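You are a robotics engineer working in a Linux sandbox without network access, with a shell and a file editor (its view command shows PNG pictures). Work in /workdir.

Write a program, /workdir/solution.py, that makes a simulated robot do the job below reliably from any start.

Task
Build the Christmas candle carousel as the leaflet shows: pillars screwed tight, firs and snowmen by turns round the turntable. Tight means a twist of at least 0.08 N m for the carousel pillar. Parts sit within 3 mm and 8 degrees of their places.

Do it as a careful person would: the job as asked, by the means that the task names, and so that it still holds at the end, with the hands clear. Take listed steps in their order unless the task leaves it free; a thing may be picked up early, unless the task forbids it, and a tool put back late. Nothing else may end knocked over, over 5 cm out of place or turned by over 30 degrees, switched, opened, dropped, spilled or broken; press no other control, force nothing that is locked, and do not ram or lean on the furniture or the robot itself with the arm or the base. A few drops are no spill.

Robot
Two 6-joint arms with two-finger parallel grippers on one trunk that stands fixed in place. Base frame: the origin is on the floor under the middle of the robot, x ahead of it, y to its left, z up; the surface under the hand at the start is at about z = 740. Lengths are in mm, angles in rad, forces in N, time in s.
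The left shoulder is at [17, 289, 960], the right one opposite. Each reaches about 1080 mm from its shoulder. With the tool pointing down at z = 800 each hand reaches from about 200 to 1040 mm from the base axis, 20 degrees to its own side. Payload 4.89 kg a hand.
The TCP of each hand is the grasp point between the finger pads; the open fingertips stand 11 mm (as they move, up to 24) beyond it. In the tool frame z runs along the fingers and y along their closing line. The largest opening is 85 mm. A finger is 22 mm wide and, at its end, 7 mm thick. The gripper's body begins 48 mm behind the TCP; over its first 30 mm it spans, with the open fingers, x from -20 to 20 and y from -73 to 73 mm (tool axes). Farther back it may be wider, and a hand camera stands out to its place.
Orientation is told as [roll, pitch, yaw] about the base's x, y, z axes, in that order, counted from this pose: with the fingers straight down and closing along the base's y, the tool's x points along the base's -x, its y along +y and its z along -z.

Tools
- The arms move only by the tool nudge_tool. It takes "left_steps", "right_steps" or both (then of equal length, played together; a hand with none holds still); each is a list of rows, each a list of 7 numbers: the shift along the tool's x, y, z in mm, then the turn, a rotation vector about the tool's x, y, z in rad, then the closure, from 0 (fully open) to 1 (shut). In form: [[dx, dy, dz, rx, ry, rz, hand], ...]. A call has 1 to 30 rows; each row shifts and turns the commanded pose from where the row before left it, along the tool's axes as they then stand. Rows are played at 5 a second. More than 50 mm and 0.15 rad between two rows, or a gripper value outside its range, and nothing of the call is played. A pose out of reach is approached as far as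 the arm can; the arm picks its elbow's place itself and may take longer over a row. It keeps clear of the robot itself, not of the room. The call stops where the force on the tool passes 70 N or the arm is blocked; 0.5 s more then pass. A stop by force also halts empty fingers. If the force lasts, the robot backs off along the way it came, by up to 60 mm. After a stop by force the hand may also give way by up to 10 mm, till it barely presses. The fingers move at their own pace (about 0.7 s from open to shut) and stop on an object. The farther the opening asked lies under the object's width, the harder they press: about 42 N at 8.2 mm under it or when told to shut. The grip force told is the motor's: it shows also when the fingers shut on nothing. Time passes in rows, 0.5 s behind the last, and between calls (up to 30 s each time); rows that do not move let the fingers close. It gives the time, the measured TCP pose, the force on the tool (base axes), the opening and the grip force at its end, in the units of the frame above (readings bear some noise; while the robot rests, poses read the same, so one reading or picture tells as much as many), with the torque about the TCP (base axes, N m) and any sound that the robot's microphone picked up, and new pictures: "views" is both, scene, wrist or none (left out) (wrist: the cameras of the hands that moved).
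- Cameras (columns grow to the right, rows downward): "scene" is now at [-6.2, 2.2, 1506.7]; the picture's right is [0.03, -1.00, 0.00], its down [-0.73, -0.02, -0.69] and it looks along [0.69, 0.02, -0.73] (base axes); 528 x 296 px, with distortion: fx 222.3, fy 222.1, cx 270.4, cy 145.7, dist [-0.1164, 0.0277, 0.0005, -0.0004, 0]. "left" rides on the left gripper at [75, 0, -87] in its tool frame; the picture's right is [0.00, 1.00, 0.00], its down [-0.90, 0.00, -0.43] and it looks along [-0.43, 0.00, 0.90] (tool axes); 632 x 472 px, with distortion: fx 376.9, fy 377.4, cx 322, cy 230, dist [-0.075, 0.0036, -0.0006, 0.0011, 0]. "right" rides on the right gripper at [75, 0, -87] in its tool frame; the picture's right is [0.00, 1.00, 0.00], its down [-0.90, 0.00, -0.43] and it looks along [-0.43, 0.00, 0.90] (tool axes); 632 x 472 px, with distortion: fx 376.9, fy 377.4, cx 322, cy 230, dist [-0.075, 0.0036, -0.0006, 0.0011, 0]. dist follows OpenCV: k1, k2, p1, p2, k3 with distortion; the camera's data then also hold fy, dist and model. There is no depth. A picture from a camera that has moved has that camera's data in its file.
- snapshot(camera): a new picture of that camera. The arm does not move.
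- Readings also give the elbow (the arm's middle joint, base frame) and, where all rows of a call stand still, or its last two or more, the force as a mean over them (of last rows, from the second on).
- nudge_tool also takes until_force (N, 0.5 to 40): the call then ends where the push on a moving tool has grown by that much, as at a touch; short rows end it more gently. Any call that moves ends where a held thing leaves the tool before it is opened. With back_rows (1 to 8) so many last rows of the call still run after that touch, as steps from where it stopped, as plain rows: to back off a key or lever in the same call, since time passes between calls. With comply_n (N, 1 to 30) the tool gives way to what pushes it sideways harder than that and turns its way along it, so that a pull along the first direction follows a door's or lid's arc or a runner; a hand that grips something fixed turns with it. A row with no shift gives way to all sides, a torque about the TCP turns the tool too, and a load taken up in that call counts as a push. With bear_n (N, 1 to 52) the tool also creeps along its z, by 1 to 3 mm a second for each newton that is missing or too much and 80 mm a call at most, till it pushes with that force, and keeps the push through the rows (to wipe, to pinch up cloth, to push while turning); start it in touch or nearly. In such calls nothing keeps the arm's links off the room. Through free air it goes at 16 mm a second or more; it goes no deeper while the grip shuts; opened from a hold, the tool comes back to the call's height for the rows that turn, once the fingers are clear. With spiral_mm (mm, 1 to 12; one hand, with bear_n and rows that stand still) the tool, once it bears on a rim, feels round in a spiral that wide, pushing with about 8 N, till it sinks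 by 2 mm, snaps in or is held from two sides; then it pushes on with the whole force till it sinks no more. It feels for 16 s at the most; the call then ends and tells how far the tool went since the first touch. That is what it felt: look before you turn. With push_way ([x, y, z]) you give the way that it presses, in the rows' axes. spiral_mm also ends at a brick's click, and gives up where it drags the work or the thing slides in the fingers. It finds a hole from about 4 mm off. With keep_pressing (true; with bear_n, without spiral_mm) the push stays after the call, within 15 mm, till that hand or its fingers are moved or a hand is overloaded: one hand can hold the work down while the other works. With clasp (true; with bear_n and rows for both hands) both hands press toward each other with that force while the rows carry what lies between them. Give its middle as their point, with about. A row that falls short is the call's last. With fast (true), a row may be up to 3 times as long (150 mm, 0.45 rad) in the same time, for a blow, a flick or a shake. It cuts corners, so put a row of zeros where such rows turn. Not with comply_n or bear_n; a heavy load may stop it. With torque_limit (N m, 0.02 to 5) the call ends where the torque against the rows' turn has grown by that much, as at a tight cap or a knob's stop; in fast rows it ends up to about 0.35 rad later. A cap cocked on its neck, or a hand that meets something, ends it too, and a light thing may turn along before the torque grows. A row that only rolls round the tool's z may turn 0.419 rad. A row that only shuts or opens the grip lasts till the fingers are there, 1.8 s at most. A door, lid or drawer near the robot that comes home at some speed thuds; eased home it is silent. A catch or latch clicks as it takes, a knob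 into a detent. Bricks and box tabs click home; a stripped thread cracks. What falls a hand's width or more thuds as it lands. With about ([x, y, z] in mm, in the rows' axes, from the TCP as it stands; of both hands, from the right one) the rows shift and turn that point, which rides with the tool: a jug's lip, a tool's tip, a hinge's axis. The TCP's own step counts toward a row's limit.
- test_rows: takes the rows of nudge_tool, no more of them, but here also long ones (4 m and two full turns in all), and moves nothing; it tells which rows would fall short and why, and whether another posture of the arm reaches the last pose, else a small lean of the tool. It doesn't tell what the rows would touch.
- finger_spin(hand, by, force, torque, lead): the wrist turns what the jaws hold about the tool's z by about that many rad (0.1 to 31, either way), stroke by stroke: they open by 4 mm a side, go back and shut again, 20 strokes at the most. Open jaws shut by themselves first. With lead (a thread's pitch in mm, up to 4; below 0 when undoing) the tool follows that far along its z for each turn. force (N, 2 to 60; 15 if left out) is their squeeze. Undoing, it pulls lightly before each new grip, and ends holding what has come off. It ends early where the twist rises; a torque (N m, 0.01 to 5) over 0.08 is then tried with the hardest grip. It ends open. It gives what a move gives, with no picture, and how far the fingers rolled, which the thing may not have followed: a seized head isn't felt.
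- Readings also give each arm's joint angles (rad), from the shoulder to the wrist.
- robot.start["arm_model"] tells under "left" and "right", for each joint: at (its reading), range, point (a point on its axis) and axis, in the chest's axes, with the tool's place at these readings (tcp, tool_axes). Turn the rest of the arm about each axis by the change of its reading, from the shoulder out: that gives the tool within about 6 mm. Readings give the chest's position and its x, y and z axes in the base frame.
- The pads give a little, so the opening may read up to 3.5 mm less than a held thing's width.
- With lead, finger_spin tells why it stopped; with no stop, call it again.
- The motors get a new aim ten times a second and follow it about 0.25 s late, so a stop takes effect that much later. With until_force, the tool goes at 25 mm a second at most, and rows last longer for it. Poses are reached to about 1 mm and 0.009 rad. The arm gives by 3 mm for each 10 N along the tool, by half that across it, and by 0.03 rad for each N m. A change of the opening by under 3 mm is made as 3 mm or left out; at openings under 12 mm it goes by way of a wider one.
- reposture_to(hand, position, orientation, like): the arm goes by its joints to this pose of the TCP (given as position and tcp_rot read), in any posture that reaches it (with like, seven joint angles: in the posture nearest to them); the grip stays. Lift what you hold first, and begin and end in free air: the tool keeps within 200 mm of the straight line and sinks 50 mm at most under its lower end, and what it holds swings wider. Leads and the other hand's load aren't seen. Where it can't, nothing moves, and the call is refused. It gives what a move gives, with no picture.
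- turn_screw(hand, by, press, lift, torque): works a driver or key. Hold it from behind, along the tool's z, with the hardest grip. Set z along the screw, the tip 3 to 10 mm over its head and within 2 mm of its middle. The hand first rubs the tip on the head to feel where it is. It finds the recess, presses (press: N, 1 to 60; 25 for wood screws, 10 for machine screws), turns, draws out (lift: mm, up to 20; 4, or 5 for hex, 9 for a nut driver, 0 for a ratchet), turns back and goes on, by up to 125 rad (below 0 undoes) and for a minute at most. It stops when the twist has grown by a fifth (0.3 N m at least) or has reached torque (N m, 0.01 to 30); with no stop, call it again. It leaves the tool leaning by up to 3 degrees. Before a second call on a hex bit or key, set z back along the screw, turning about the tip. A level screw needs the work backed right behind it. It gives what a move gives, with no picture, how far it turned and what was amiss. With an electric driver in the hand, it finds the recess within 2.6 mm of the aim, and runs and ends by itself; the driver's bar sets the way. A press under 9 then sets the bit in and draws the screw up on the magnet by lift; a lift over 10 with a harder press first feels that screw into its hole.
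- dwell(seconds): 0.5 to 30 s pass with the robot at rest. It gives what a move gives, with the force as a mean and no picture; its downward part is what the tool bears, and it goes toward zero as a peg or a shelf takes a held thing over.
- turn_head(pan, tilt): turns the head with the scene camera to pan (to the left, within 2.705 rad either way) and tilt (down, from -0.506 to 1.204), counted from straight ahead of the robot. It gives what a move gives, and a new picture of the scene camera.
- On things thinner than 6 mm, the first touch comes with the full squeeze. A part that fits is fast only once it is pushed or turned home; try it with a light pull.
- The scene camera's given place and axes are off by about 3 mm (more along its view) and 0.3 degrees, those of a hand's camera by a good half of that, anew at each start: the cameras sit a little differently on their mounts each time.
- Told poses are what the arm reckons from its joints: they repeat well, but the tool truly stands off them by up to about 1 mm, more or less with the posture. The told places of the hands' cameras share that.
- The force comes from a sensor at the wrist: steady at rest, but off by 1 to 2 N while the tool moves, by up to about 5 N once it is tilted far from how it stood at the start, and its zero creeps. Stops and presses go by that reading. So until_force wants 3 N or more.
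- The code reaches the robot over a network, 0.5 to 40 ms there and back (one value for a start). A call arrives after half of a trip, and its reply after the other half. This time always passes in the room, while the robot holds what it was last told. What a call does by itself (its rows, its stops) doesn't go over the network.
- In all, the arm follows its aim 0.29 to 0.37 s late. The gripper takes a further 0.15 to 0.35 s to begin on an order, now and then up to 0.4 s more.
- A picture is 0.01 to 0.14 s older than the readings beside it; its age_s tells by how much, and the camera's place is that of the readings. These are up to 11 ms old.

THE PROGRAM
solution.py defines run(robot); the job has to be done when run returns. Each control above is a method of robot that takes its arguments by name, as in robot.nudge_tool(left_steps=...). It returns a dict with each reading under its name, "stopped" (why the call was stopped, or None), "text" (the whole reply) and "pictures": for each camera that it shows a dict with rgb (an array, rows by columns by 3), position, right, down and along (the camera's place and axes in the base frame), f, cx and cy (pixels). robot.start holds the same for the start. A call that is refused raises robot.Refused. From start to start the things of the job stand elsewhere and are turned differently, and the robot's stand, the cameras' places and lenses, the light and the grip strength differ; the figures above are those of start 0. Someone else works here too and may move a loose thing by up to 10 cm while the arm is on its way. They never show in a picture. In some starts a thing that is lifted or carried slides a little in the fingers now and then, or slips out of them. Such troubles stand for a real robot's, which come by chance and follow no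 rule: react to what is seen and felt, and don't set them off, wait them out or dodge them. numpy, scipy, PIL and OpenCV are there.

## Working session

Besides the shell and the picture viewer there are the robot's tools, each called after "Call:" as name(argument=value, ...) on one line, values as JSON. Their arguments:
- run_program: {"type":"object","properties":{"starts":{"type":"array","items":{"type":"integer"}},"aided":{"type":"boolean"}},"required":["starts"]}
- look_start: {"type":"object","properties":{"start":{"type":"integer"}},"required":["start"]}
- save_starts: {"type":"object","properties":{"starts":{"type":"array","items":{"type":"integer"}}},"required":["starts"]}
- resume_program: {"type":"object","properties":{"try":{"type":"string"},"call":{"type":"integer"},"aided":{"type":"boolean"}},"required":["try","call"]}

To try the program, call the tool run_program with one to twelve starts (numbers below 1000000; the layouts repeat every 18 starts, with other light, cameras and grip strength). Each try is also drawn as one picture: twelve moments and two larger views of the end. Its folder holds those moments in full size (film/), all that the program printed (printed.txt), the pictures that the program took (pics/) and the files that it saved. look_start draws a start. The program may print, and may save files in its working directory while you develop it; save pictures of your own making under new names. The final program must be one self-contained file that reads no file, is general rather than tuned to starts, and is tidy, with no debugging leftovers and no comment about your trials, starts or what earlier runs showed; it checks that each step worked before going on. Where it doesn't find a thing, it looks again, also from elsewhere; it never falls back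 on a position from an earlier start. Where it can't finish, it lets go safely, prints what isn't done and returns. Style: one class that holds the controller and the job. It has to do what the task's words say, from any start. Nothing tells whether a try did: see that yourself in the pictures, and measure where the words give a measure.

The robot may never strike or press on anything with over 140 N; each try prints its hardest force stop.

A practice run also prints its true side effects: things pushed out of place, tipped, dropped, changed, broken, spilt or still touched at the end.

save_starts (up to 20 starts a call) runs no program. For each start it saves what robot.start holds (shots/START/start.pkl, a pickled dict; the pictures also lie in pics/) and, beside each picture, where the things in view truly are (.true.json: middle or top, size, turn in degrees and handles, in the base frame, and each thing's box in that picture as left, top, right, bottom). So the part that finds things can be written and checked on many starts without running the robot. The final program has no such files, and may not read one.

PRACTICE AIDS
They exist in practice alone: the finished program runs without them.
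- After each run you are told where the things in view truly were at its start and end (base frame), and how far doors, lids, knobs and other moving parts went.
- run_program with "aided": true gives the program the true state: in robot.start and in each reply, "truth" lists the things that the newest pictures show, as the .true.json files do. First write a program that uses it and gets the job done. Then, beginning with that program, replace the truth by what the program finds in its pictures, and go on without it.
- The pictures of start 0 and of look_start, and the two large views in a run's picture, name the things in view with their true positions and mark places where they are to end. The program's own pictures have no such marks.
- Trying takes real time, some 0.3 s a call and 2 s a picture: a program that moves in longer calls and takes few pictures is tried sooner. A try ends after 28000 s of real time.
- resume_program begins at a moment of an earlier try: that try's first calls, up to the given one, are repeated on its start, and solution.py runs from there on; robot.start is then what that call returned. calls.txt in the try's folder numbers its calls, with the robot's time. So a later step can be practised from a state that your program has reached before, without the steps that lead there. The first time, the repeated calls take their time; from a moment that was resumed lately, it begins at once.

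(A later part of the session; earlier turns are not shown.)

```bash
cd /workdir; wc -l dev/*.py; cat dev/mk.sh
```

```text
   678 dev/a_head.py
   870 dev/b_class.py
    43 dev/ba0.py
    29 dev/base0.py
    39 dev/c1.py
    94 dev/c_dbg.py
    32 dev/col.py
    29 dev/e1.py
    32 dev/e2.py
    19 dev/e3.py
    24 dev/e4.py
    30 dev/e5.py
    36 dev/e6.py
    32 dev/e7.py
    25 dev/e8.py
    64 dev/geo.py
    11 dev/ins.py
    56 dev/k0.py
    14 dev/mo.py
    11 dev/mont.py
    11 dev/moves.py
    64 dev/off.py
   545 dev/old_a1.py
   542 dev/old_a2.py
   663 dev/old_b1.py
   696 dev/old_b2.py
     5 dev/pf.py
    31 dev/plantest.py
    43 dev/prof.py
    13 dev/side.py
    13 dev/slides.py
    26 dev/stocktest.py
    58 dev/v0.py
    37 dev/v1.py
    62 dev/v2.py
   153 dev/v3.py
    40 dev/vis0.py
    65 dev/x0.py
  5235 total
cd /workdir; if [ "$1" = final ]; then cat dev/a_head.py dev/b_class.py > solution.py; else cat dev/a_head.py dev/b_class.py dev/c_dbg.py > solution.py; fi; python3 -c "import solution"
```

```bash
cd /workdir; sed -n 1,420p dev/a_head.py
```

```text
"""Builds the Christmas candle carousel in the order of its leaflet.

Lengths are in mm and angles in rad, in the robot's base frame. A hand's pose is (x, y, z, yaw, tilt): its fingers
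always close along a level line, and it leans by tilt so that it points along the heading yaw.
"""
from itertools import product
from types import SimpleNamespace as Bag

import cv2
import numpy as np
from scipy import ndimage, optimize, spatial
from scipy.spatial.transform import Rotation

UP = np.array([0.0, 0.0, 1.0])
SIDE = {'left': 1, 'right': -1}
TABLE = 740.0
CELL = 2.5
WIDEST = 85.3
CAMERA = np.array([75.0, 0.0, -87.0])
CLEAR_SIGHT = np.array([-0.284, 0.0, 0.959])
LONGEST_SPAN = 810.0
STUD, CUP, SOCKET = 66.0, 72.0, 32.0
RACK_FLOOR = 4.0
THREAD = 8 * np.pi
TIGHT = 0.1
LONGEST_SLIDE = 16.0
MOST_STEPS, MOST_FAILURES = 80, 7
LYING_TILTS = (0.8, -0.95, 0.95, 0.65, -1.15, 1.25, 1.57, -1.57)

# profile: (radius, height) from foot to top. looks: rings (colour, height, inner and outer radius) that mark the part.
# grip: the height at which it is held, which then lies reach beyond the TCP; width: the opening there.
# lying: the (height, width) of grips for when it has fallen over.
# entry: the height over the table at which its foot meets what takes it; seat: where the foot comes to rest.
PARTS = {
    'base': Bag(count=1, colour='brown', profile=[(91.5, 0), (92, 14), (88, 18)],
                looks=[('brown', 18, 50, 58), ('brown', 18, 84, 88), ('table', 0, 98, 106)]),
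    'fan': Bag(count=1, colour='knob', profile=[(10.8, 20), (10.8, 37), (8, 40)],
               looks=[('red', 30, 0, 6), ('red', 38, 0, 5), ('wood', 10, 22, 28), ('table', 0, 84, 90)],
               grip=30, reach=17, width=21.6, tilts=(0.2, 0, 0.35, 0.5), lying=(), entry=211, seat=191),
    'turntable': Bag(count=1, colour='wood',
                     profile=[(46.6, 0), (46.8, 6), (8.2, 6), (8.2, 97), (5, 100), (2.3, 100), (2.3, 189.7)],
                     looks=[('wood', 6, 38, 43), ('wood', 6, 14, 24), ('wood', 50, 0, 4), ('wood', 90, 0, 4),
                            ('table', 0, 50, 56)],
                     grip=172, reach=5, width=4.7, tilts=(0, 0.15, 0.3, 0.45, 0.6),
                     lying=((80, 16.4), (55, 16.4)), entry=30, seat=21),
    'bridge': Bag(count=1, colour='brown', looks=[('brown', 11, 0, 9)],
                  grip=7, reach=18, width=24.1, tilts=(0, 0.15, 0.3, 0.45, -0.2, -0.4), lying=(), entry=211, seat=143.5),
    'pillar': Bag(count=2, colour='wood',
                  profile=[(12.4, 0), (12.5, 16), (9.5, 22), (9.5, 114), (12, 119), (11.9, 126), (4, 126), (4, 148), (3, 149)],
                  looks=[('wood', 10, 0, 9), ('wood', 50, 0, 6), ('wood', 85, 0, 6), ('wood', 120, 0, 7), ('table', 0, 17, 23)],
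                  grip=122.5, reach=5, width=23.8, tilts=(0, 0.15, 0.3, 0.45, 0.6),
                  lying=((72, 19), (96, 19), (48, 19), (122, 23.8)), entry=30, seat=22),
    'candle': Bag(count=4, colour='red', profile=[(7.9, 0), (8, 53), (3, 61.5)],
                  looks=[('red', 20, 0, 5), ('red', 32, 0, 5), ('red', 50, 0, 5)],
                  grip=42, reach=12, width=15.6, tilts=(0.1, 0, 0.2, 0.3, 0.4, 0.5, 0.6, -0.2),
                  lying=((36, 15.6), (46, 15.6), (22, 15.6)), entry=31, seat=18),
    'fir': Bag(count=2, colour='green',
               profile=[(9.7, 0), (9.7, 16), (11.8, 17), (7.3, 29), (9.4, 30), (5, 42), (6.5, 43), (2.8, 56)],
               looks=[('green', 8, 0, 6), ('green', 20, 0, 7), ('green', 45, 0, 3), ('table', 0, 15, 20)],
               grip=23, reach=18, width=23.8, tilts=(0.4, 0.5, 0.3, 0.6, 0.2), lying=((19, 23),), entry=33, seat=26),
    'snowman': Bag(count=2, colour='plain',
                   profile=[(9.9, 0), (10, 10), (9.3, 11), (11, 17), (11, 25), (7.2, 30), (7.2, 33), (8.2, 37), (8.2, 41),
                            (6.5, 44), (8.6, 44), (8.6, 46), (5.5, 46), (5.5, 54)],
                   looks=[('plain', 8, 0, 7), ('plain', 22, 0, 8), ('plain', 44, 0, 4), ('table', 0, 14, 22)],
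                   grip=23, reach=18, width=21.6, tilts=(0.4, 0.5, 0.3, 0.6, 0.2), lying=((21, 21.6),), entry=33, seat=26),
    'finial': Bag(count=2, colour='red', profile=[(9.9, 0), (9.9, 15), (9, 19.5), (7.2, 23), (3.2, 27.5), (0.5, 28.7)],
                  looks=[('red', 6, 0, 7), ('red', 20, 0, 5), ('table', 0, 14, 19)],
                  grip=14, reach=18, width=19.4, tilts=(0.2, 0, 0.35, 0.5, 0.6), lying=((12, 19.4),), entry=167, seat=155),
}


class Setback(Exception):
    """A step did not work out."""


# ---- Geometry

def unit(v):
    return v / (np.linalg.norm(v, axis=-1, keepdims=True) + 1e-12)


def dot(a, b):
    return (a * b).sum(-1)


def length(v):
    return np.sqrt(dot(v, v))


def turn(vector):
    return Rotation.from_rotvec(vector).as_matrix()


def turn_of(matrix):
    return Rotation.from_matrix(matrix).as_rotvec()


def heading(angle):
    return np.stack([np.cos(angle), np.sin(angle), np.zeros_like(angle, dtype=float)], -1)


def yaw_of(part):
    return bearing(part.axes[:, 0])


def lean_of(part):
    return np.arccos(np.clip(part.axes[2, 2], -1, 1))


def stands(part):
    return lean_of(part) < 0.1


def long_axis(part):
    return part.axes[:, 0 if part.kind == 'bridge' else 2]


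def bearing(vector):
    return np.arctan2(vector[1], vector[0])


def wrap(angle, period=2 * np.pi):
    return (angle + period / 2) % period - period / 2


def circle(radius, count):
    return radius * heading(np.arange(count) * 2 * np.pi / count)


def placed(part, points):
    return part.foot + points @ part.axes.T


def shifted(part, change, pivot):
    """A copy of the part, shifted by change[:3] and turned by change[3:] about the pivot."""
    spin = turn(change[3:])
    return Bag(kind=part.kind, foot=pivot + spin @ (part.foot - pivot) + change[:3], axes=spin @ part.axes)


def surface_rings(kind):
    """The part's surface as a stack of rings of points, in its own frame."""
    if kind == 'bridge':
        half = np.vstack([np.linspace([-82, -12, 0], [82, -12, 0], 111), np.linspace([82, -12, 0], [82, 12, 0], 17)])
        return np.array([np.vstack([half, -half]) + h * UP for h in np.linspace(0, 12, 9)])
    profile = np.array(PARTS[kind].profile, float)
    steps = [np.linspace(a, b, int(abs(b[1] - a[1]) / 1.2) + 1, endpoint=False) for a, b in zip(profile, profile[1:])]
    count = 48 if profile[:, 0].max() < 20 else 160
    return np.array([circle(r, count) + h * UP for r, h in np.vstack([*steps, profile[-1:]])])


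def filling_balls(kind):
    """Balls (x, y, z, radius) that fill the part, in its own frame."""
    if kind == 'bridge':
        return np.array([[x, y, 6, 7.5] for x in np.linspace(-76, 76, 20) for y in (-6, 6)])
    discs = {'base': [(83, 9, 9), (60, 9, 9), (35, 9, 9), (10, 9, 9)], 'turntable': [(41, 6, 6), (22, 6, 6)],
             'fan': [(68, 11, 10), (48, 11, 10), (28, 11, 10)]}.get(kind, [])
    balls = [[*(p + h * UP), size] for radius, h, size in discs for p in circle(radius, int(radius * 0.5))]
    if kind == 'base':
        return np.array(balls + [[*(p + 20 * UP), 12] for p in circle(CUP, 8)[1::2]])
    radius, height = np.array([(r, h) for r, h in PARTS[kind].profile if r < 20]).T
    for h in np.arange(height[0] + 7, height[-1] - 1, 4.0):
        balls.append([0, 0, h, min(np.interp(h + np.array([-2, 0, 2]), height, radius).max(), height[-1] + 2 - h)])
    return np.array(balls)


RINGS = {kind: surface_rings(kind) for kind in PARTS}
BALLS = {kind: filling_balls(kind) for kind in PARTS}
MIDDLE = {kind: RINGS[kind][..., 2].mean() * UP for kind in PARTS}


def balls_of(part):
    return np.c_[placed(part, BALLS[part.kind][:, :3]), BALLS[part.kind][:, 3]]


def all_balls(parts):
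    return np.vstack([np.zeros((0, 4)), *map(balls_of, parts)])


def middle_of(part):
    return placed(part, MIDDLE[part.kind])


def top_of(part):
    return placed(part, RINGS[part.kind])[..., 2].max()


def resting(kind, axes, spot):
    """Such a part with its middle over the spot and its lowest point at the spot's height."""
    lowest = min((RINGS[kind] @ axes[2]).min(), 0)
    return Bag(kind=kind, foot=spot - axes @ MIDDLE[kind] * [1, 1, 0] - lowest * UP, axes=axes, place=None)


# ---- The robot's shape and reach

def hand_axes(yaw, tilt):
    ahead, c, s = heading(yaw), np.cos(tilt)[..., None], np.sin(tilt)[..., None]
    return np.stack([-c * ahead - s * UP, heading(yaw + np.pi / 2), s * ahead - c * UP], -1)


def hand_poses(point, in_tool, yaws, tilts):
    """The poses that put a point of the tool frame at a point of the room."""
    yaws, tilts = np.broadcast_arrays(np.atleast_1d(yaws).astype(float), tilts)
    return np.c_[point - hand_axes(yaws, tilts) @ in_tool, yaws, tilts]


def grips_for(part, to_mount):
    """The ways to hold the part, best first. A grip's tilt is the hand's when the part is upright."""
    spec, lean = PARTS[part.kind], lean_of(part)
    if lean > 0.8:
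        return [Bag(height=height, offset=0, width=width, tilt=tilt, rank=rank + number,
                    in_tool=np.array([9 * np.sin(tilt - np.sign(tilt) * lean), 0, 21]))
                for rank, tilt in enumerate(LYING_TILTS) for number, (height, width) in enumerate(spec.lying)]
    offsets = (0,) if part.kind != 'bridge' else (30, -30) if to_mount else (0, 40, -40, 72, -72)
    return [Bag(height=spec.grip, offset=offset, width=spec.width, tilt=tilt, rank=rank, in_tool=spec.reach * UP)
            for rank, tilt in enumerate(spec.tilts) for offset in offsets]


def grip_poses(part, grip, yaws):
    """The poses in which a hand has the part by this grip."""
    ahead = heading(np.atleast_1d(yaws))
    point = placed(part, grip.height * UP) - grip.offset * np.sign(ahead @ part.axes[:, :1]) * part.axes[:, 0]
    return hand_poses(point, grip.in_tool, yaws, grip.tilt - np.arctan2(ahead @ part.axes[:, 2], part.axes[2, 2]))


def hand_boxes(opening):
    """Boxes (low and high corner, tool frame) round one finger's four links and round the gripper's body."""
    y = opening / 2
    tip = np.sqrt(57.2 ** 2 - (y - 5.2) ** 2) - 33.2
    wide = 64 + 0.26 * y
    return np.array([[[-11, y, tip - 6], [11, y + 8, tip]],
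                     [[-11.5, y, tip - 34], [11.5, y + 13.5, tip - 6]],
                     [[-14, y, tip - 56], [14, y + 31, tip - 32]],
                     [[-18, y * 0.6, -52], [18, y * 0.65 + 48, max(tip - 54, -50)]],
                     [[-20, -wide, -100], [20, wide, -49]],
                     [[-53, -17, -120], [-20, 17, -83]],
                     [[64, -16, -118], [99, 16, -83]],
                     [[20, -16, -128], [70, 16, -98]]])


def corners(boxes):
    return boxes[:, np.indices((2, 2, 2)).reshape(3, -1).T, np.arange(3)]


def arm_shape(hand, poses):
    """Where the arm's joints are at these poses, and whether it reaches them."""
    axes = hand_axes(poses[:, 3], poses[:, 4])
    along = axes[:, :, 2]
    shoulder = np.array([60.0, 420.0 * SIDE[hand], 960.0])
    wrist = poses[:, :3] - 242 * along
    x, y, _ = (wrist - shoulder).T
    azimuth = np.arctan2(y, x) + SIDE[hand] * np.arcsin(134 / np.maximum(np.hypot(x, y), 135))
    ahead, across = heading(azimuth), heading(azimuth + np.pi / 2)
    link = unit(np.cross(along, across))
    knuckle = wrist - 100 * link
    out, rise = dot(knuckle - shoulder, ahead), knuckle[:, 2] - shoulder[2]
    span = np.hypot(out, rise)
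    lift = np.arctan2(rise, out) + np.arccos(np.clip((span ** 2 + 425 ** 2 - 392 ** 2) / (2 * 425 * span), -1, 1))
    elbow = shoulder + 425 * (np.cos(lift)[:, None] * ahead + np.sin(lift)[:, None] * UP)
    forearm = shoulder + out[:, None] * ahead + rise[:, None] * UP
    roll = np.arctan2(dot(axes[:, :, 1], link), -dot(axes[:, :, 0], link))
    tubes = [(wrist + 127 * along, wrist - 20 * along, 41), (wrist, knuckle, 44), (knuckle, forearm, 50), (forearm, elbow, 52)]
    return Bag(axes=axes, azimuth=azimuth, span=span, out=out, rise=rise, tubes=tubes,
               reaches=(span < LONGEST_SPAN) & (span > 250) & (abs(roll) < 2.95) & (abs(dot(along, across)) < 0.85))


def unwound(hand, poses):
    """The same poses, with their yaw counted the way the wrist can get there."""
    poses = np.array(poses, float, ndmin=2)
    azimuth = arm_shape(hand, poses).azimuth
    poses[:, 3] = azimuth + wrap(poses[:, 3] - azimuth)
    return poses


def within_reach(hand, poses):
    """The poses, drawn toward the shoulder where they lie too far out."""
    poses = np.array(poses, float, ndmin=2)
    for _ in range(2):
        arm = arm_shape(hand, poses)
        excess = arm.out - np.sqrt(np.maximum((LONGEST_SPAN - 1) ** 2 - arm.rise ** 2, 0))
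        poses[:, :3] -= np.maximum(excess, 0)[:, None] * heading(arm.azimuth)
    return poses


def raised(poses, height):
    return poses + np.multiply.outer(height, [0, 0, 1, 0, 0])


def clearance(hand, poses, opening, balls, load=None):
    """How far the arm, the hand and its load (balls in the tool frame) stay from the table and the balls; -99 out of reach."""
    arm, boxes = arm_shape(hand, poses), hand_boxes(opening)
    gaps = poses[:, 2] + (arm.axes[:, 2] @ corners(boxes).reshape(-1, 3).T).min(1) - TABLE
    gaps = np.where(arm.reaches, np.where(gaps < 1, gaps, 4 * gaps), -99)
    for first in range(0, len(poses), 64):
        index = first + np.flatnonzero(arm.reaches[first:first + 64])
        if not len(index):
            continue
        for start, end, radius in arm.tubes:
            start, end = start[index, None], end[index, None]
            ends = np.vstack([start, end])[:, 0]
            near = balls[np.all((balls[:, :3] > ends.min(0) - 110) & (balls[:, :3] < ends.max(0) + 110), axis=1)]
            share = np.clip(dot(near[:, :3] - start, end - start) / dot(end - start, end - start), 0, 1)
            apart = length(near[:, :3] - start - share[..., None] * (end - start)) - near[:, 3] - radius
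            gaps[index] = np.minimum(gaps[index], apart.min(1, initial=60))
        tcp = poses[index, :3]
        near = balls[np.all((balls[:, :2] > tcp[:, :2].min(0) - 190) & (balls[:, :2] < tcp[:, :2].max(0) + 190), axis=1)]
        local = (near[:, :3] - tcp[:, None]) @ arm.axes[index]
        if load is not None and len(near):
            nearest, which = spatial.cKDTree(load[:, :3]).query(local, distance_upper_bound=70)
            apart = nearest - np.r_[load[:, 3], 0][which] - near[:, 3]
            gaps[index] = np.minimum(gaps[index], apart.min(1))
        local[..., 1] = abs(local[..., 1])
        for low, high in boxes:
            apart = length(local - np.clip(local, low, high)) - near[:, 3]
            gaps[index] = np.minimum(gaps[index], apart.min(1, initial=60))
    return gaps


def leg(hand, start, end, step, swing):
    """Poses from just after start to end, at most step and swing apart."""
    change = end - start
    count = int(max(1, np.ceil(length(change[:3]) / step), np.ceil(length(change[3:]) / swing)))
    return within_reach(hand, np.linspace(start, end, count + 1)[1:])


# ---- Pictures

def project(view, points):
    q = (points - view.p) @ view.R
    depth = np.maximum(q[..., 2], 1e-3)
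    x, y = np.clip(q[..., 0] / depth, -1.6, 1.6), np.clip(q[..., 1] / depth, -1.2, 1.2)
    k1, k2, p1, p2, k3 = view.dist
    r = x * x + y * y
    m = 1 + r * (k1 + r * (k2 + r * k3))
    return np.stack([x * m + 2 * p1 * x * y + p2 * (r + 2 * x * x),
                     y * m + p1 * (r + 2 * y * y) + 2 * p2 * x * y], -1) * view.f + view.c


def sample(image, uv):
    """The image's values at these pixels; zero outside it."""
    flat = uv.reshape(-1, 2).astype(np.float32)
    count = len(flat)
    flat = np.vstack([flat, np.zeros((256 - count % 256, 2), np.float32)]).reshape(-1, 256, 2)
    values = cv2.remap(image, flat, None, cv2.INTER_LINEAR).reshape(-1, *image.shape[2:])
    return values[:count].reshape(*uv.shape[:-1], *image.shape[2:])


def chroma(rgb):
    logs = np.log(cv2.GaussianBlur(rgb, (0, 0), 0.7) + 8)
    return logs[..., 0] - logs[..., 1], logs[..., 2] - logs[..., 1]


def colour_masks(rgb):
    u, v = chroma(rgb)
    light = rgb.mean(-1)
    warm = (u - v > 0.2) & (u > -0.1)
    red = (u > 0.62) & (v > -0.33)
    plain = (abs(u) < 0.28) & (v > -0.12) & ~warm & (v - u < np.select([light < 42, light < 82], [1, 0.42], 0.26))
    masks = {'table': (v - u > 0.27) & (v > 0.11) & (light > 22) & ~plain,
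             'red': red,
             'knob': red | ((u > 0.1) & (v > -0.03)),
             'green': (u < -0.3) & (v < 0.04),
             'plain': plain,
             'brown': warm & ~red & (u + v > -0.06),
             'wood': warm & (u + v < -0.1),
             'brass': warm & (u + v < -0.6)}
    return {name: mask.astype(np.float32) for name, mask in masks.items()}


def make_view(picture, error, gains, border=0):
    """A picture with its camera and its colours sorted; they are balanced on the blue table top, away from the border."""
    rgb = picture['rgb'].astype(np.float32)
    u, v = chroma(rgb)
    blue = (v - u > 0.27) & (v > 0.08) & (rgb[..., 2] > 50)
    blue[:, :border] = blue[:, blue.shape[1] - border:] = False
    if blue.sum() > 3000:
        gains = np.array([85, 110, 145], np.float32) / np.median(rgb[blue], axis=0)
    left, _, right = np.linalg.svd(np.array([picture['right'], picture['down'], picture['along']], float).T)
    view = Bag(told_p=np.array(picture['position'], float), told_R=left @ right, dist=np.array(picture['dist'], float),
               f=np.array([picture['f'], picture['fy']]), c=np.array([picture['cx'], picture['cy']]), gains=gains,
               rgb=rgb * gains, masks=colour_masks(rgb * gains), open=np.ones(rgb.shape[:2], np.float32),
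               parts=[])
    return remount(view, error)


def remount(view, error):
    view.p = view.told_p + view.told_R @ error[:3]
    view.R = view.told_R @ turn(error[3:])
    return view


def cover(view, shapes):
    """Mask of the pixels behind convex shapes, each given by its points."""
    mask = np.zeros(view.rgb.shape[:2], np.uint8)
    for points in shapes:
        cv2.fillConvexPoly(mask, cv2.convexHull(np.round(project(view, points) * 16).astype(np.int32)), 1, shift=4)
    return mask


def hide_fingers(view, position, axes, opening):
    finger = corners(hand_boxes(opening)[:4])
    hidden = cover(view, position + np.vstack([finger, finger * [1, -1, 1]]) @ axes.T)
    view.open = 1 - cv2.dilate(hidden, np.ones((11, 11), np.uint8)).astype(np.float32)
    for mask in view.masks.values():
        mask *= view.open


def in_sight(view, part, points):
    """Whether the camera sees these points of the part, past the fingers and the other parts that it knows of."""
    balls = all_balls(other for other in view.parts if other.kind != part.kind or length(other.foot - part.foot) > 25)
    rays, centres = points - view.p, balls[:, :3] - view.p
    along = unit(rays) @ centres.T
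    hidden = (dot(centres, centres) - along ** 2 < balls[:, 3] ** 2) & (along < length(rays)[..., None])
    return ~hidden.any(-1) & (sample(view.open, project(view, points)) > 0.5)


# ---- Finding parts on a map of the table

def table_grid(low, high):
    x, y = np.meshgrid(np.arange(low[0], high[0], CELL), np.arange(low[1], high[1], CELL), indexing='ij')
    return np.stack([x, y, np.full_like(x, TABLE)], -1)
```

```bash
cd /workdir; sed -n 420,680p dev/a_head.py
```

```text
    return np.stack([x, y, np.full_like(x, TABLE)], -1)


def ring(inner, outer):
    steps = np.arange(-int(outer / CELL), int(outer / CELL) + 1) * CELL
    radius = np.hypot(steps[:, None], steps)
    return ((radius >= inner) & (radius <= outer)).astype(np.uint8)


def smear(image, kernel):
    return cv2.filter2D(image, -1, (kernel / kernel.sum()).astype(np.float32), borderType=cv2.BORDER_CONSTANT)


def bare_table(views, grid):
    return np.max([sample(cv2.erode(view.masks['table'], np.ones((2, 2))), project(view, grid)) for view in views], axis=0)


def agreement(views, points, colour):
    """How well the views agree that these points have this colour, from -1 (table shows there) to 1."""
    votes, seen = 0, 0.2
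    for view in views:
        uv = project(view, points)
        votes = votes + sample(view.masks[colour] - view.masks['table'], uv)
        seen = seen + sample(view.open, uv)
    return (votes / seen).astype(np.float32)


def likeness(kind, views, grid, bare):
    """For each cell, how much it looks like the foot of such a part, and at which yaw."""
    if kind == 'bridge':
        brown, steps = agreement(views, grid + 11 * UP, 'brown'), np.arange(-38, 39) * CELL
        yaws, scores = np.arange(0, np.pi, np.pi / 48), []
        for yaw in yaws:
            along = abs(steps[:, None] * np.cos(yaw) + steps * np.sin(yaw))
            across = abs(steps * np.cos(yaw) - steps[:, None] * np.sin(yaw))
            inside = smear(brown, (along < 80) & (across < 10))
            outside = smear(bare, (along < 92) & (across < 22) & ((along > 86) | (across > 16)))
            scores.append(0.7 * np.minimum(inside, outside + 0.15) + 0.15 * (inside + outside))
        return np.max(scores, axis=0), yaws[np.argmax(scores, axis=0)]
    scores = [smear(1.8 * bare - 0.65 if colour == 'table' else agreement(views, grid + height * UP, colour), ring(inner, outer))
              for colour, height, inner, outer in PARTS[kind].looks]
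    return cv2.GaussianBlur(0.7 * np.min(scores, axis=0) + 0.3 * np.mean(scores, axis=0), (0, 0), 0.7), np.zeros(bare.shape)


def footprint(grid, part, margin):
    balls = balls_of(part)
    apart, which = spatial.cKDTree(balls[:, :2]).query(grid[..., :2], distance_upper_bound=margin + 14)
    return apart - np.r_[balls[:, 3], 0][which] < margin


def stacked_balls(grid, cells, heights, radius):
    """Balls that stand for something unknown over these cells."""
    inner = cv2.erode(cells.astype(np.uint8), ring(0, 7.5))
    rims = [rim[::radius // 2 + 1, 0] for rim in cv2.findContours(inner, cv2.RETR_EXTERNAL, cv2.CHAIN_APPROX_NONE)[0]]
    return np.array([[*grid[i, j, :2], TABLE + h, radius] for rim in rims for j, i in rim for h in heights]).reshape(-1, 4)


# ---- Fitting parts to their edges

def outline(view, part):
    """The part's own points that lie on its outline in this view, and the outline's normals there."""
    stack = placed(part, RINGS[part.kind])
    mask = cover(view, [stack[i:i + 2, ::2].reshape(-1, 3) for i in range(len(stack) - 1)])
    contours = cv2.findContours(mask, cv2.RETR_EXTERNAL, cv2.CHAIN_APPROX_NONE)[0]
    if not contours:
        return np.zeros((0, 3)), np.zeros((0, 2))
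    marks = np.vstack(contours)[::2, 0]
    slope = np.gradient(cv2.GaussianBlur(mask.astype(np.float32), (0, 0), 1.8))
    normals = -unit(np.stack([slope[1], slope[0]], -1)[marks[:, 1], marks[:, 0]])
    uv = project(view, stack.reshape(-1, 3))
    gaps, near = spatial.cKDTree(uv).query(marks, 24)
    outward = np.where(gaps < 3, dot(uv[near] - marks[:, None], normals[:, None]) - 0.1 * gaps, -9)
    points = RINGS[part.kind].reshape(-1, 3)[near[np.arange(len(marks)), outward.argmax(1)]]
    keep = (outward.max(1) > -1.5) & (sample(view.open, marks + 3 * normals) > 0.5) & in_sight(view, part, placed(part, points))
    return points[keep], normals[keep]


def best_peaks(steps, strength, weight):
    """For each line, the place and the weighted strength of its best peak."""
    middle = strength[:, 1:-1]
    worth = (strength * weight)[:, 1:-1] * (middle >= strength[:, :-2]) * (middle > strength[:, 2:])
    k, i = worth.argmax(1) + 1, np.arange(len(strength))
    a, b, c = strength[i, k - 1], strength[i, k], strength[i, k + 1]
    return steps[k] + 0.25 * np.clip(0.5 * (a - c) / (a - 2 * b + c - 1e-9), -1, 1), worth.max(1, initial=0)


def colour_edges(view, uv, normals, colour, reach):
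    """Where, along each normal, the colour ends; and whether it does."""
    steps = np.arange(-reach - 3, reach + 3.01, 0.25)
    lines = uv[:, None] + steps[:, None] * normals[:, None]
    strength = length(ndimage.gaussian_filter1d(sample(view.rgb, lines), 2.5, axis=1, order=1))
    inside, shown = sample(view.masks[colour], lines), sample(view.open, lines)
    weight = inside[:, :-24] * (1 - (0.7 if colour == 'brown' else 1) * inside[:, 24:]) * shown[:, 24:]
    offset, worth = best_peaks(steps[12:-12], strength[:, 12:-12], weight)
    return uv + offset[:, None] * normals, worth > 1


def robust_solve(misfit, amounts, reach):
    """Least squares that heeds outliers little; the amounts count in standard deviations."""
    def cost(x):
        r = misfit(x) / (0.25 * reach)
        return np.r_[0.5 * np.sign(r) * np.sqrt(np.log1p(r * r)), x]
    return optimize.least_squares(cost, amounts, method='lm').x


def fit_outline(views, part, freedom, reaches=(10, 5, 2.5), pivot=None, riders=()):
    """The part as it fits its own and its riders' outlines. Each row of freedom is a move (shift, turn) that it may have made."""
    pivot, freedom = part.foot if pivot is None else pivot, np.array(freedom, float)
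    amounts = np.zeros(len(freedom))

    def misfit(x):
        change = x @ freedom
        spin = turn(change[3:])
        return np.concatenate([dot(project(v, pivot + change[:3] + p @ spin.T) - e, n) for v, p, n, e in marks])

    for reach in reaches:
        marks, shown = [], 0
        for view, member in product(views, (part, *riders)):
            guess = shifted(member, amounts @ freedom, pivot)
            points, normals = outline(view, guess)
            edges, found = colour_edges(view, project(view, placed(guess, points)), normals, PARTS[member.kind].colour, reach)
            marks.append((view, placed(member, points[found]) - pivot, normals[found], edges[found]))
            shown += len(points)
        amounts = robust_solve(misfit, amounts, reach)
    result = shifted(part, amounts @ freedom, pivot)
    result.shown, result.support = shown, (abs(misfit(amounts)) < 1.3).sum() / (shown + 10)
    return result


def cup_rims(state):
    return state[:3] + 31 * UP + CUP * heading(state[3] + np.pi / 4 + np.arange(4) * np.pi / 2)[:, None] + circle(12.15, 40)


def rim_edges(view, base, rims, reach):
    """Where the brass of the cups' rims ends, near where they should be."""
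    uv = project(view, rims)
    along = np.roll(uv, -1, 1) - np.roll(uv, 1, 1)
    normals = unit(np.stack([along[..., 1], -along[..., 0]], -1))
    normals = (normals * np.sign(dot(normals, uv - uv.mean(1, keepdims=True)))[..., None]).reshape(-1, 2)
    steps = np.arange(-reach, reach + 0.01, 0.25)
    lines = uv.reshape(-1, 1, 2) + steps[:, None] * normals[:, None]
    fall = -ndimage.gaussian_filter1d(sample(view.rgb[..., 1] - view.rgb[..., 2], lines), 3, axis=1, order=1)
    brass = sample(cv2.dilate(view.masks['brass'], np.ones((3, 3))), lines - 2 * normals[:, None])
    offset, worth = best_peaks(steps, fall, brass * sample(view.open, lines + 2 * normals[:, None]))
    shown = in_sight(view, base, rims.reshape(-1, 3))
    return uv.reshape(-1, 2) + offset[:, None] * normals, normals, shown & (worth > 2), shown.sum()


def fit_cups(views, base, error, spread, reaches=(10, 5, 3, 2)):
    """The base as it fits its cups' rims. spread: how far its x, y, z, yaw and, if given, the camera's mount may be off."""
    start, amounts = np.r_[base.foot[:2], TABLE, yaw_of(base), error], np.zeros(len(spread))

    def state(x):
        return start + np.r_[x * spread, np.zeros(10 - len(x))]

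    def misfit(x):
        rims = cup_rims(state(x)).reshape(-1, 3)
        return np.concatenate([dot(project(remount(v, state(x)[4:]), rims) - e, n)[ok] for v, (e, n, ok, _) in zip(views, marks)])

    for reach in reaches:
        marks = [rim_edges(remount(view, state(amounts)[4:]), base, cup_rims(state(amounts)), reach) for view in views]
        amounts = robust_solve(misfit, amounts, reach)
    found, shown = state(amounts), sum(mark[3] for mark in marks)
    return Bag(kind='base', foot=found[:3], axes=turn(found[3] * UP), error=found[4:], shown=shown,
               support=(abs(misfit(amounts)) < 0.8).sum() / max(shown, 30))


def fit_sockets(view, turntable, shift, swing):
    """The turntable as it fits the bright rims of its sockets, within shift and swing of where it should be."""
    light = np.log(view.rgb.mean(-1) + 10)
    bands = np.array([circle(radius, 32) for radius in (10.3, 12.2, 14.1)])

    def ridge(moves):
        yaws = yaw_of(turntable) + moves[:, 2:] + np.arange(4) * np.pi / 2
        centres = turntable.foot + 12 * UP + (moves * [1, 1, 0])[:, None] + SOCKET * heading(yaws)
        uv = project(view, centres[:, :, None, None] + bands)
        inner, rim, outer = np.moveaxis(sample(light, uv), 2, 0)
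        wood = sample(view.masks['wood'], uv[:, :, 1])
        return ((np.clip(rim - inner, -0.15, 0.15) + np.clip(rim - outer, -0.15, 0.15)) * wood).mean((1, 2))

    steps = np.arange(-shift, shift + 0.1)
    moves = np.array(list(product(steps, steps, np.arange(-swing, swing + 0.01, 0.025))))
    best = moves[ridge(moves).argmax()]
    for size in (0.4, 0.15, 0.05):
        moves = best + np.array(list(product(range(-2, 3), repeat=3))) * [size, size, size / SOCKET]
        best = moves[ridge(moves).argmax()]
    result = shifted(turntable, np.r_[best[:2], 0, 0, 0, best[2]], turntable.foot)
    result.support = ridge(best[None])[0]
    return result


# ---- Finding parts that have fallen

def unexplained(view, kind, known):
    """For each pixel, how much it speaks for a part of this kind other than the known parts."""
    colour = PARTS[kind].looks[0][0]
    balls = all_balls(part for part in known if any(look[0] == colour for look in PARTS[part.kind].looks))
    sizes = view.f[0] * (balls[:, 3] + 3) / np.maximum((balls[:, :3] - view.p) @ view.R[:, 2], 40)
    taken = np.zeros(view.open.shape, np.float32)
    for (u, v), size in zip(project(view, balls[:, :3]), sizes):
        cv2.circle(taken, (int(u), int(v)), int(size), 1, -1)
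    votes = view.masks[colour] * (1.3 - taken) - 0.3 * view.open - 0.7 * view.masks['table']
    return cv2.GaussianBlur(np.dstack([votes, view.open]), (0, 0), 1)


def evidence(views, kind, known):
    """A function that tells how well the views agree that an unknown part of this kind fills given points."""
    images = [unexplained(view, kind, known) for view in views]

    def rate(points):
        total = sum(sample(image, project(view, points)) for view, image in zip(views, images))
        return total[..., 0] / (total[..., 1] + 0.6)
    return rate


def spread_out(points, apart, count):
    """The first of the points, leaving out those near an earlier one."""
    for _ in range(count):
        if len(points):
            yield points[0]
            points = points[length(points - points[0]) > apart]


def guess_pose(views, kind, known, spot):
    """The pose round the spot that best accounts for the part's colour there, found by breeding random poses."""
    views = sorted(views, key=lambda view: length(view.p - spot) + 1000 * (1 - sample(view.open, project(view, spot[None]))[0]))
    rate, chance, count = evidence(views[:5], kind, known), np.random.default_rng(0), 2000
    surface = RINGS[kind].reshape(-1, 3) - MIDDLE[kind]
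    points = surface[chance.choice(len(surface), 60)]
    leans = np.where(chance.random(count) < 0.7, np.pi / 2 * bool(PARTS[kind].lying), chance.normal(0.8, 0.8, count))
    spins = Rotation.from_euler('ZY', np.c_[chance.uniform(-np.pi, np.pi, count), leans])
    centres = spot - spins.apply(surface[chance.choice(len(surface), count)] * ([1, 0, 0] if kind == 'bridge' else UP))
    for size in (5, 4, 3, 2, 1.5, 1):
        centres = centres + chance.normal(0, size, (count, 3))
        spins = Rotation.from_rotvec(chance.normal(0, size / length(points).max(), (count, 3))) * spins
        cloud = centres[:, None] + points @ spins.as_matrix().transpose(0, 2, 1)
        ratings = rate(cloud).mean(1) - 0.03 * np.maximum(TABLE - cloud[..., 2].min(1), 0)
        best = np.argsort(-ratings)[np.arange(count) % 50]
        centres, spins = centres[best], spins[best]
    return Bag(kind=kind, foot=centres[0] - spins[0].apply(MIDDLE[kind]), axes=spins[0].as_matrix(), rating=ratings.max())


def fit_freely(views, guess):
    """The part as it fits the views best: upright, as guessed, or end over end."""
    middle, kind, reaches = middle_of(guess), guess.kind, (12, 8, 5, 2.5)
    swing, shifts = 6 / length(RINGS[kind] - MIDDLE[kind]).max(), 5 * np.eye(6)[:3]
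    upright = Bag(kind=kind, foot=middle - MIDDLE[kind], axes=turn(bearing(long_axis(guess)) * UP))
    best = fit_outline(views, upright, [*shifts, np.r_[0, 0, 0, swing * UP * (kind == 'bridge')]], reaches, middle)
    best.support += 0.04
    if abs(best.foot[2] - TABLE) < 2.5:
        best.foot[2] = TABLE
    for flip in (0, np.pi) if kind != 'fan' else ():
        trial = shifted(guess, np.r_[0, 0, 0, flip * guess.axes[:, 0]], middle)
        turns = swing * trial.axes.T[:3 if kind == 'bridge' else 2]
        seen = fit_outline(views, trial, [*shifts, *np.c_[0 * turns, turns]], reaches, middle)
        if seen.support > best.support and (kind != 'bridge' or seen.axes[2, 2] > 0):
            best = seen
    best.place = None
    return best
```

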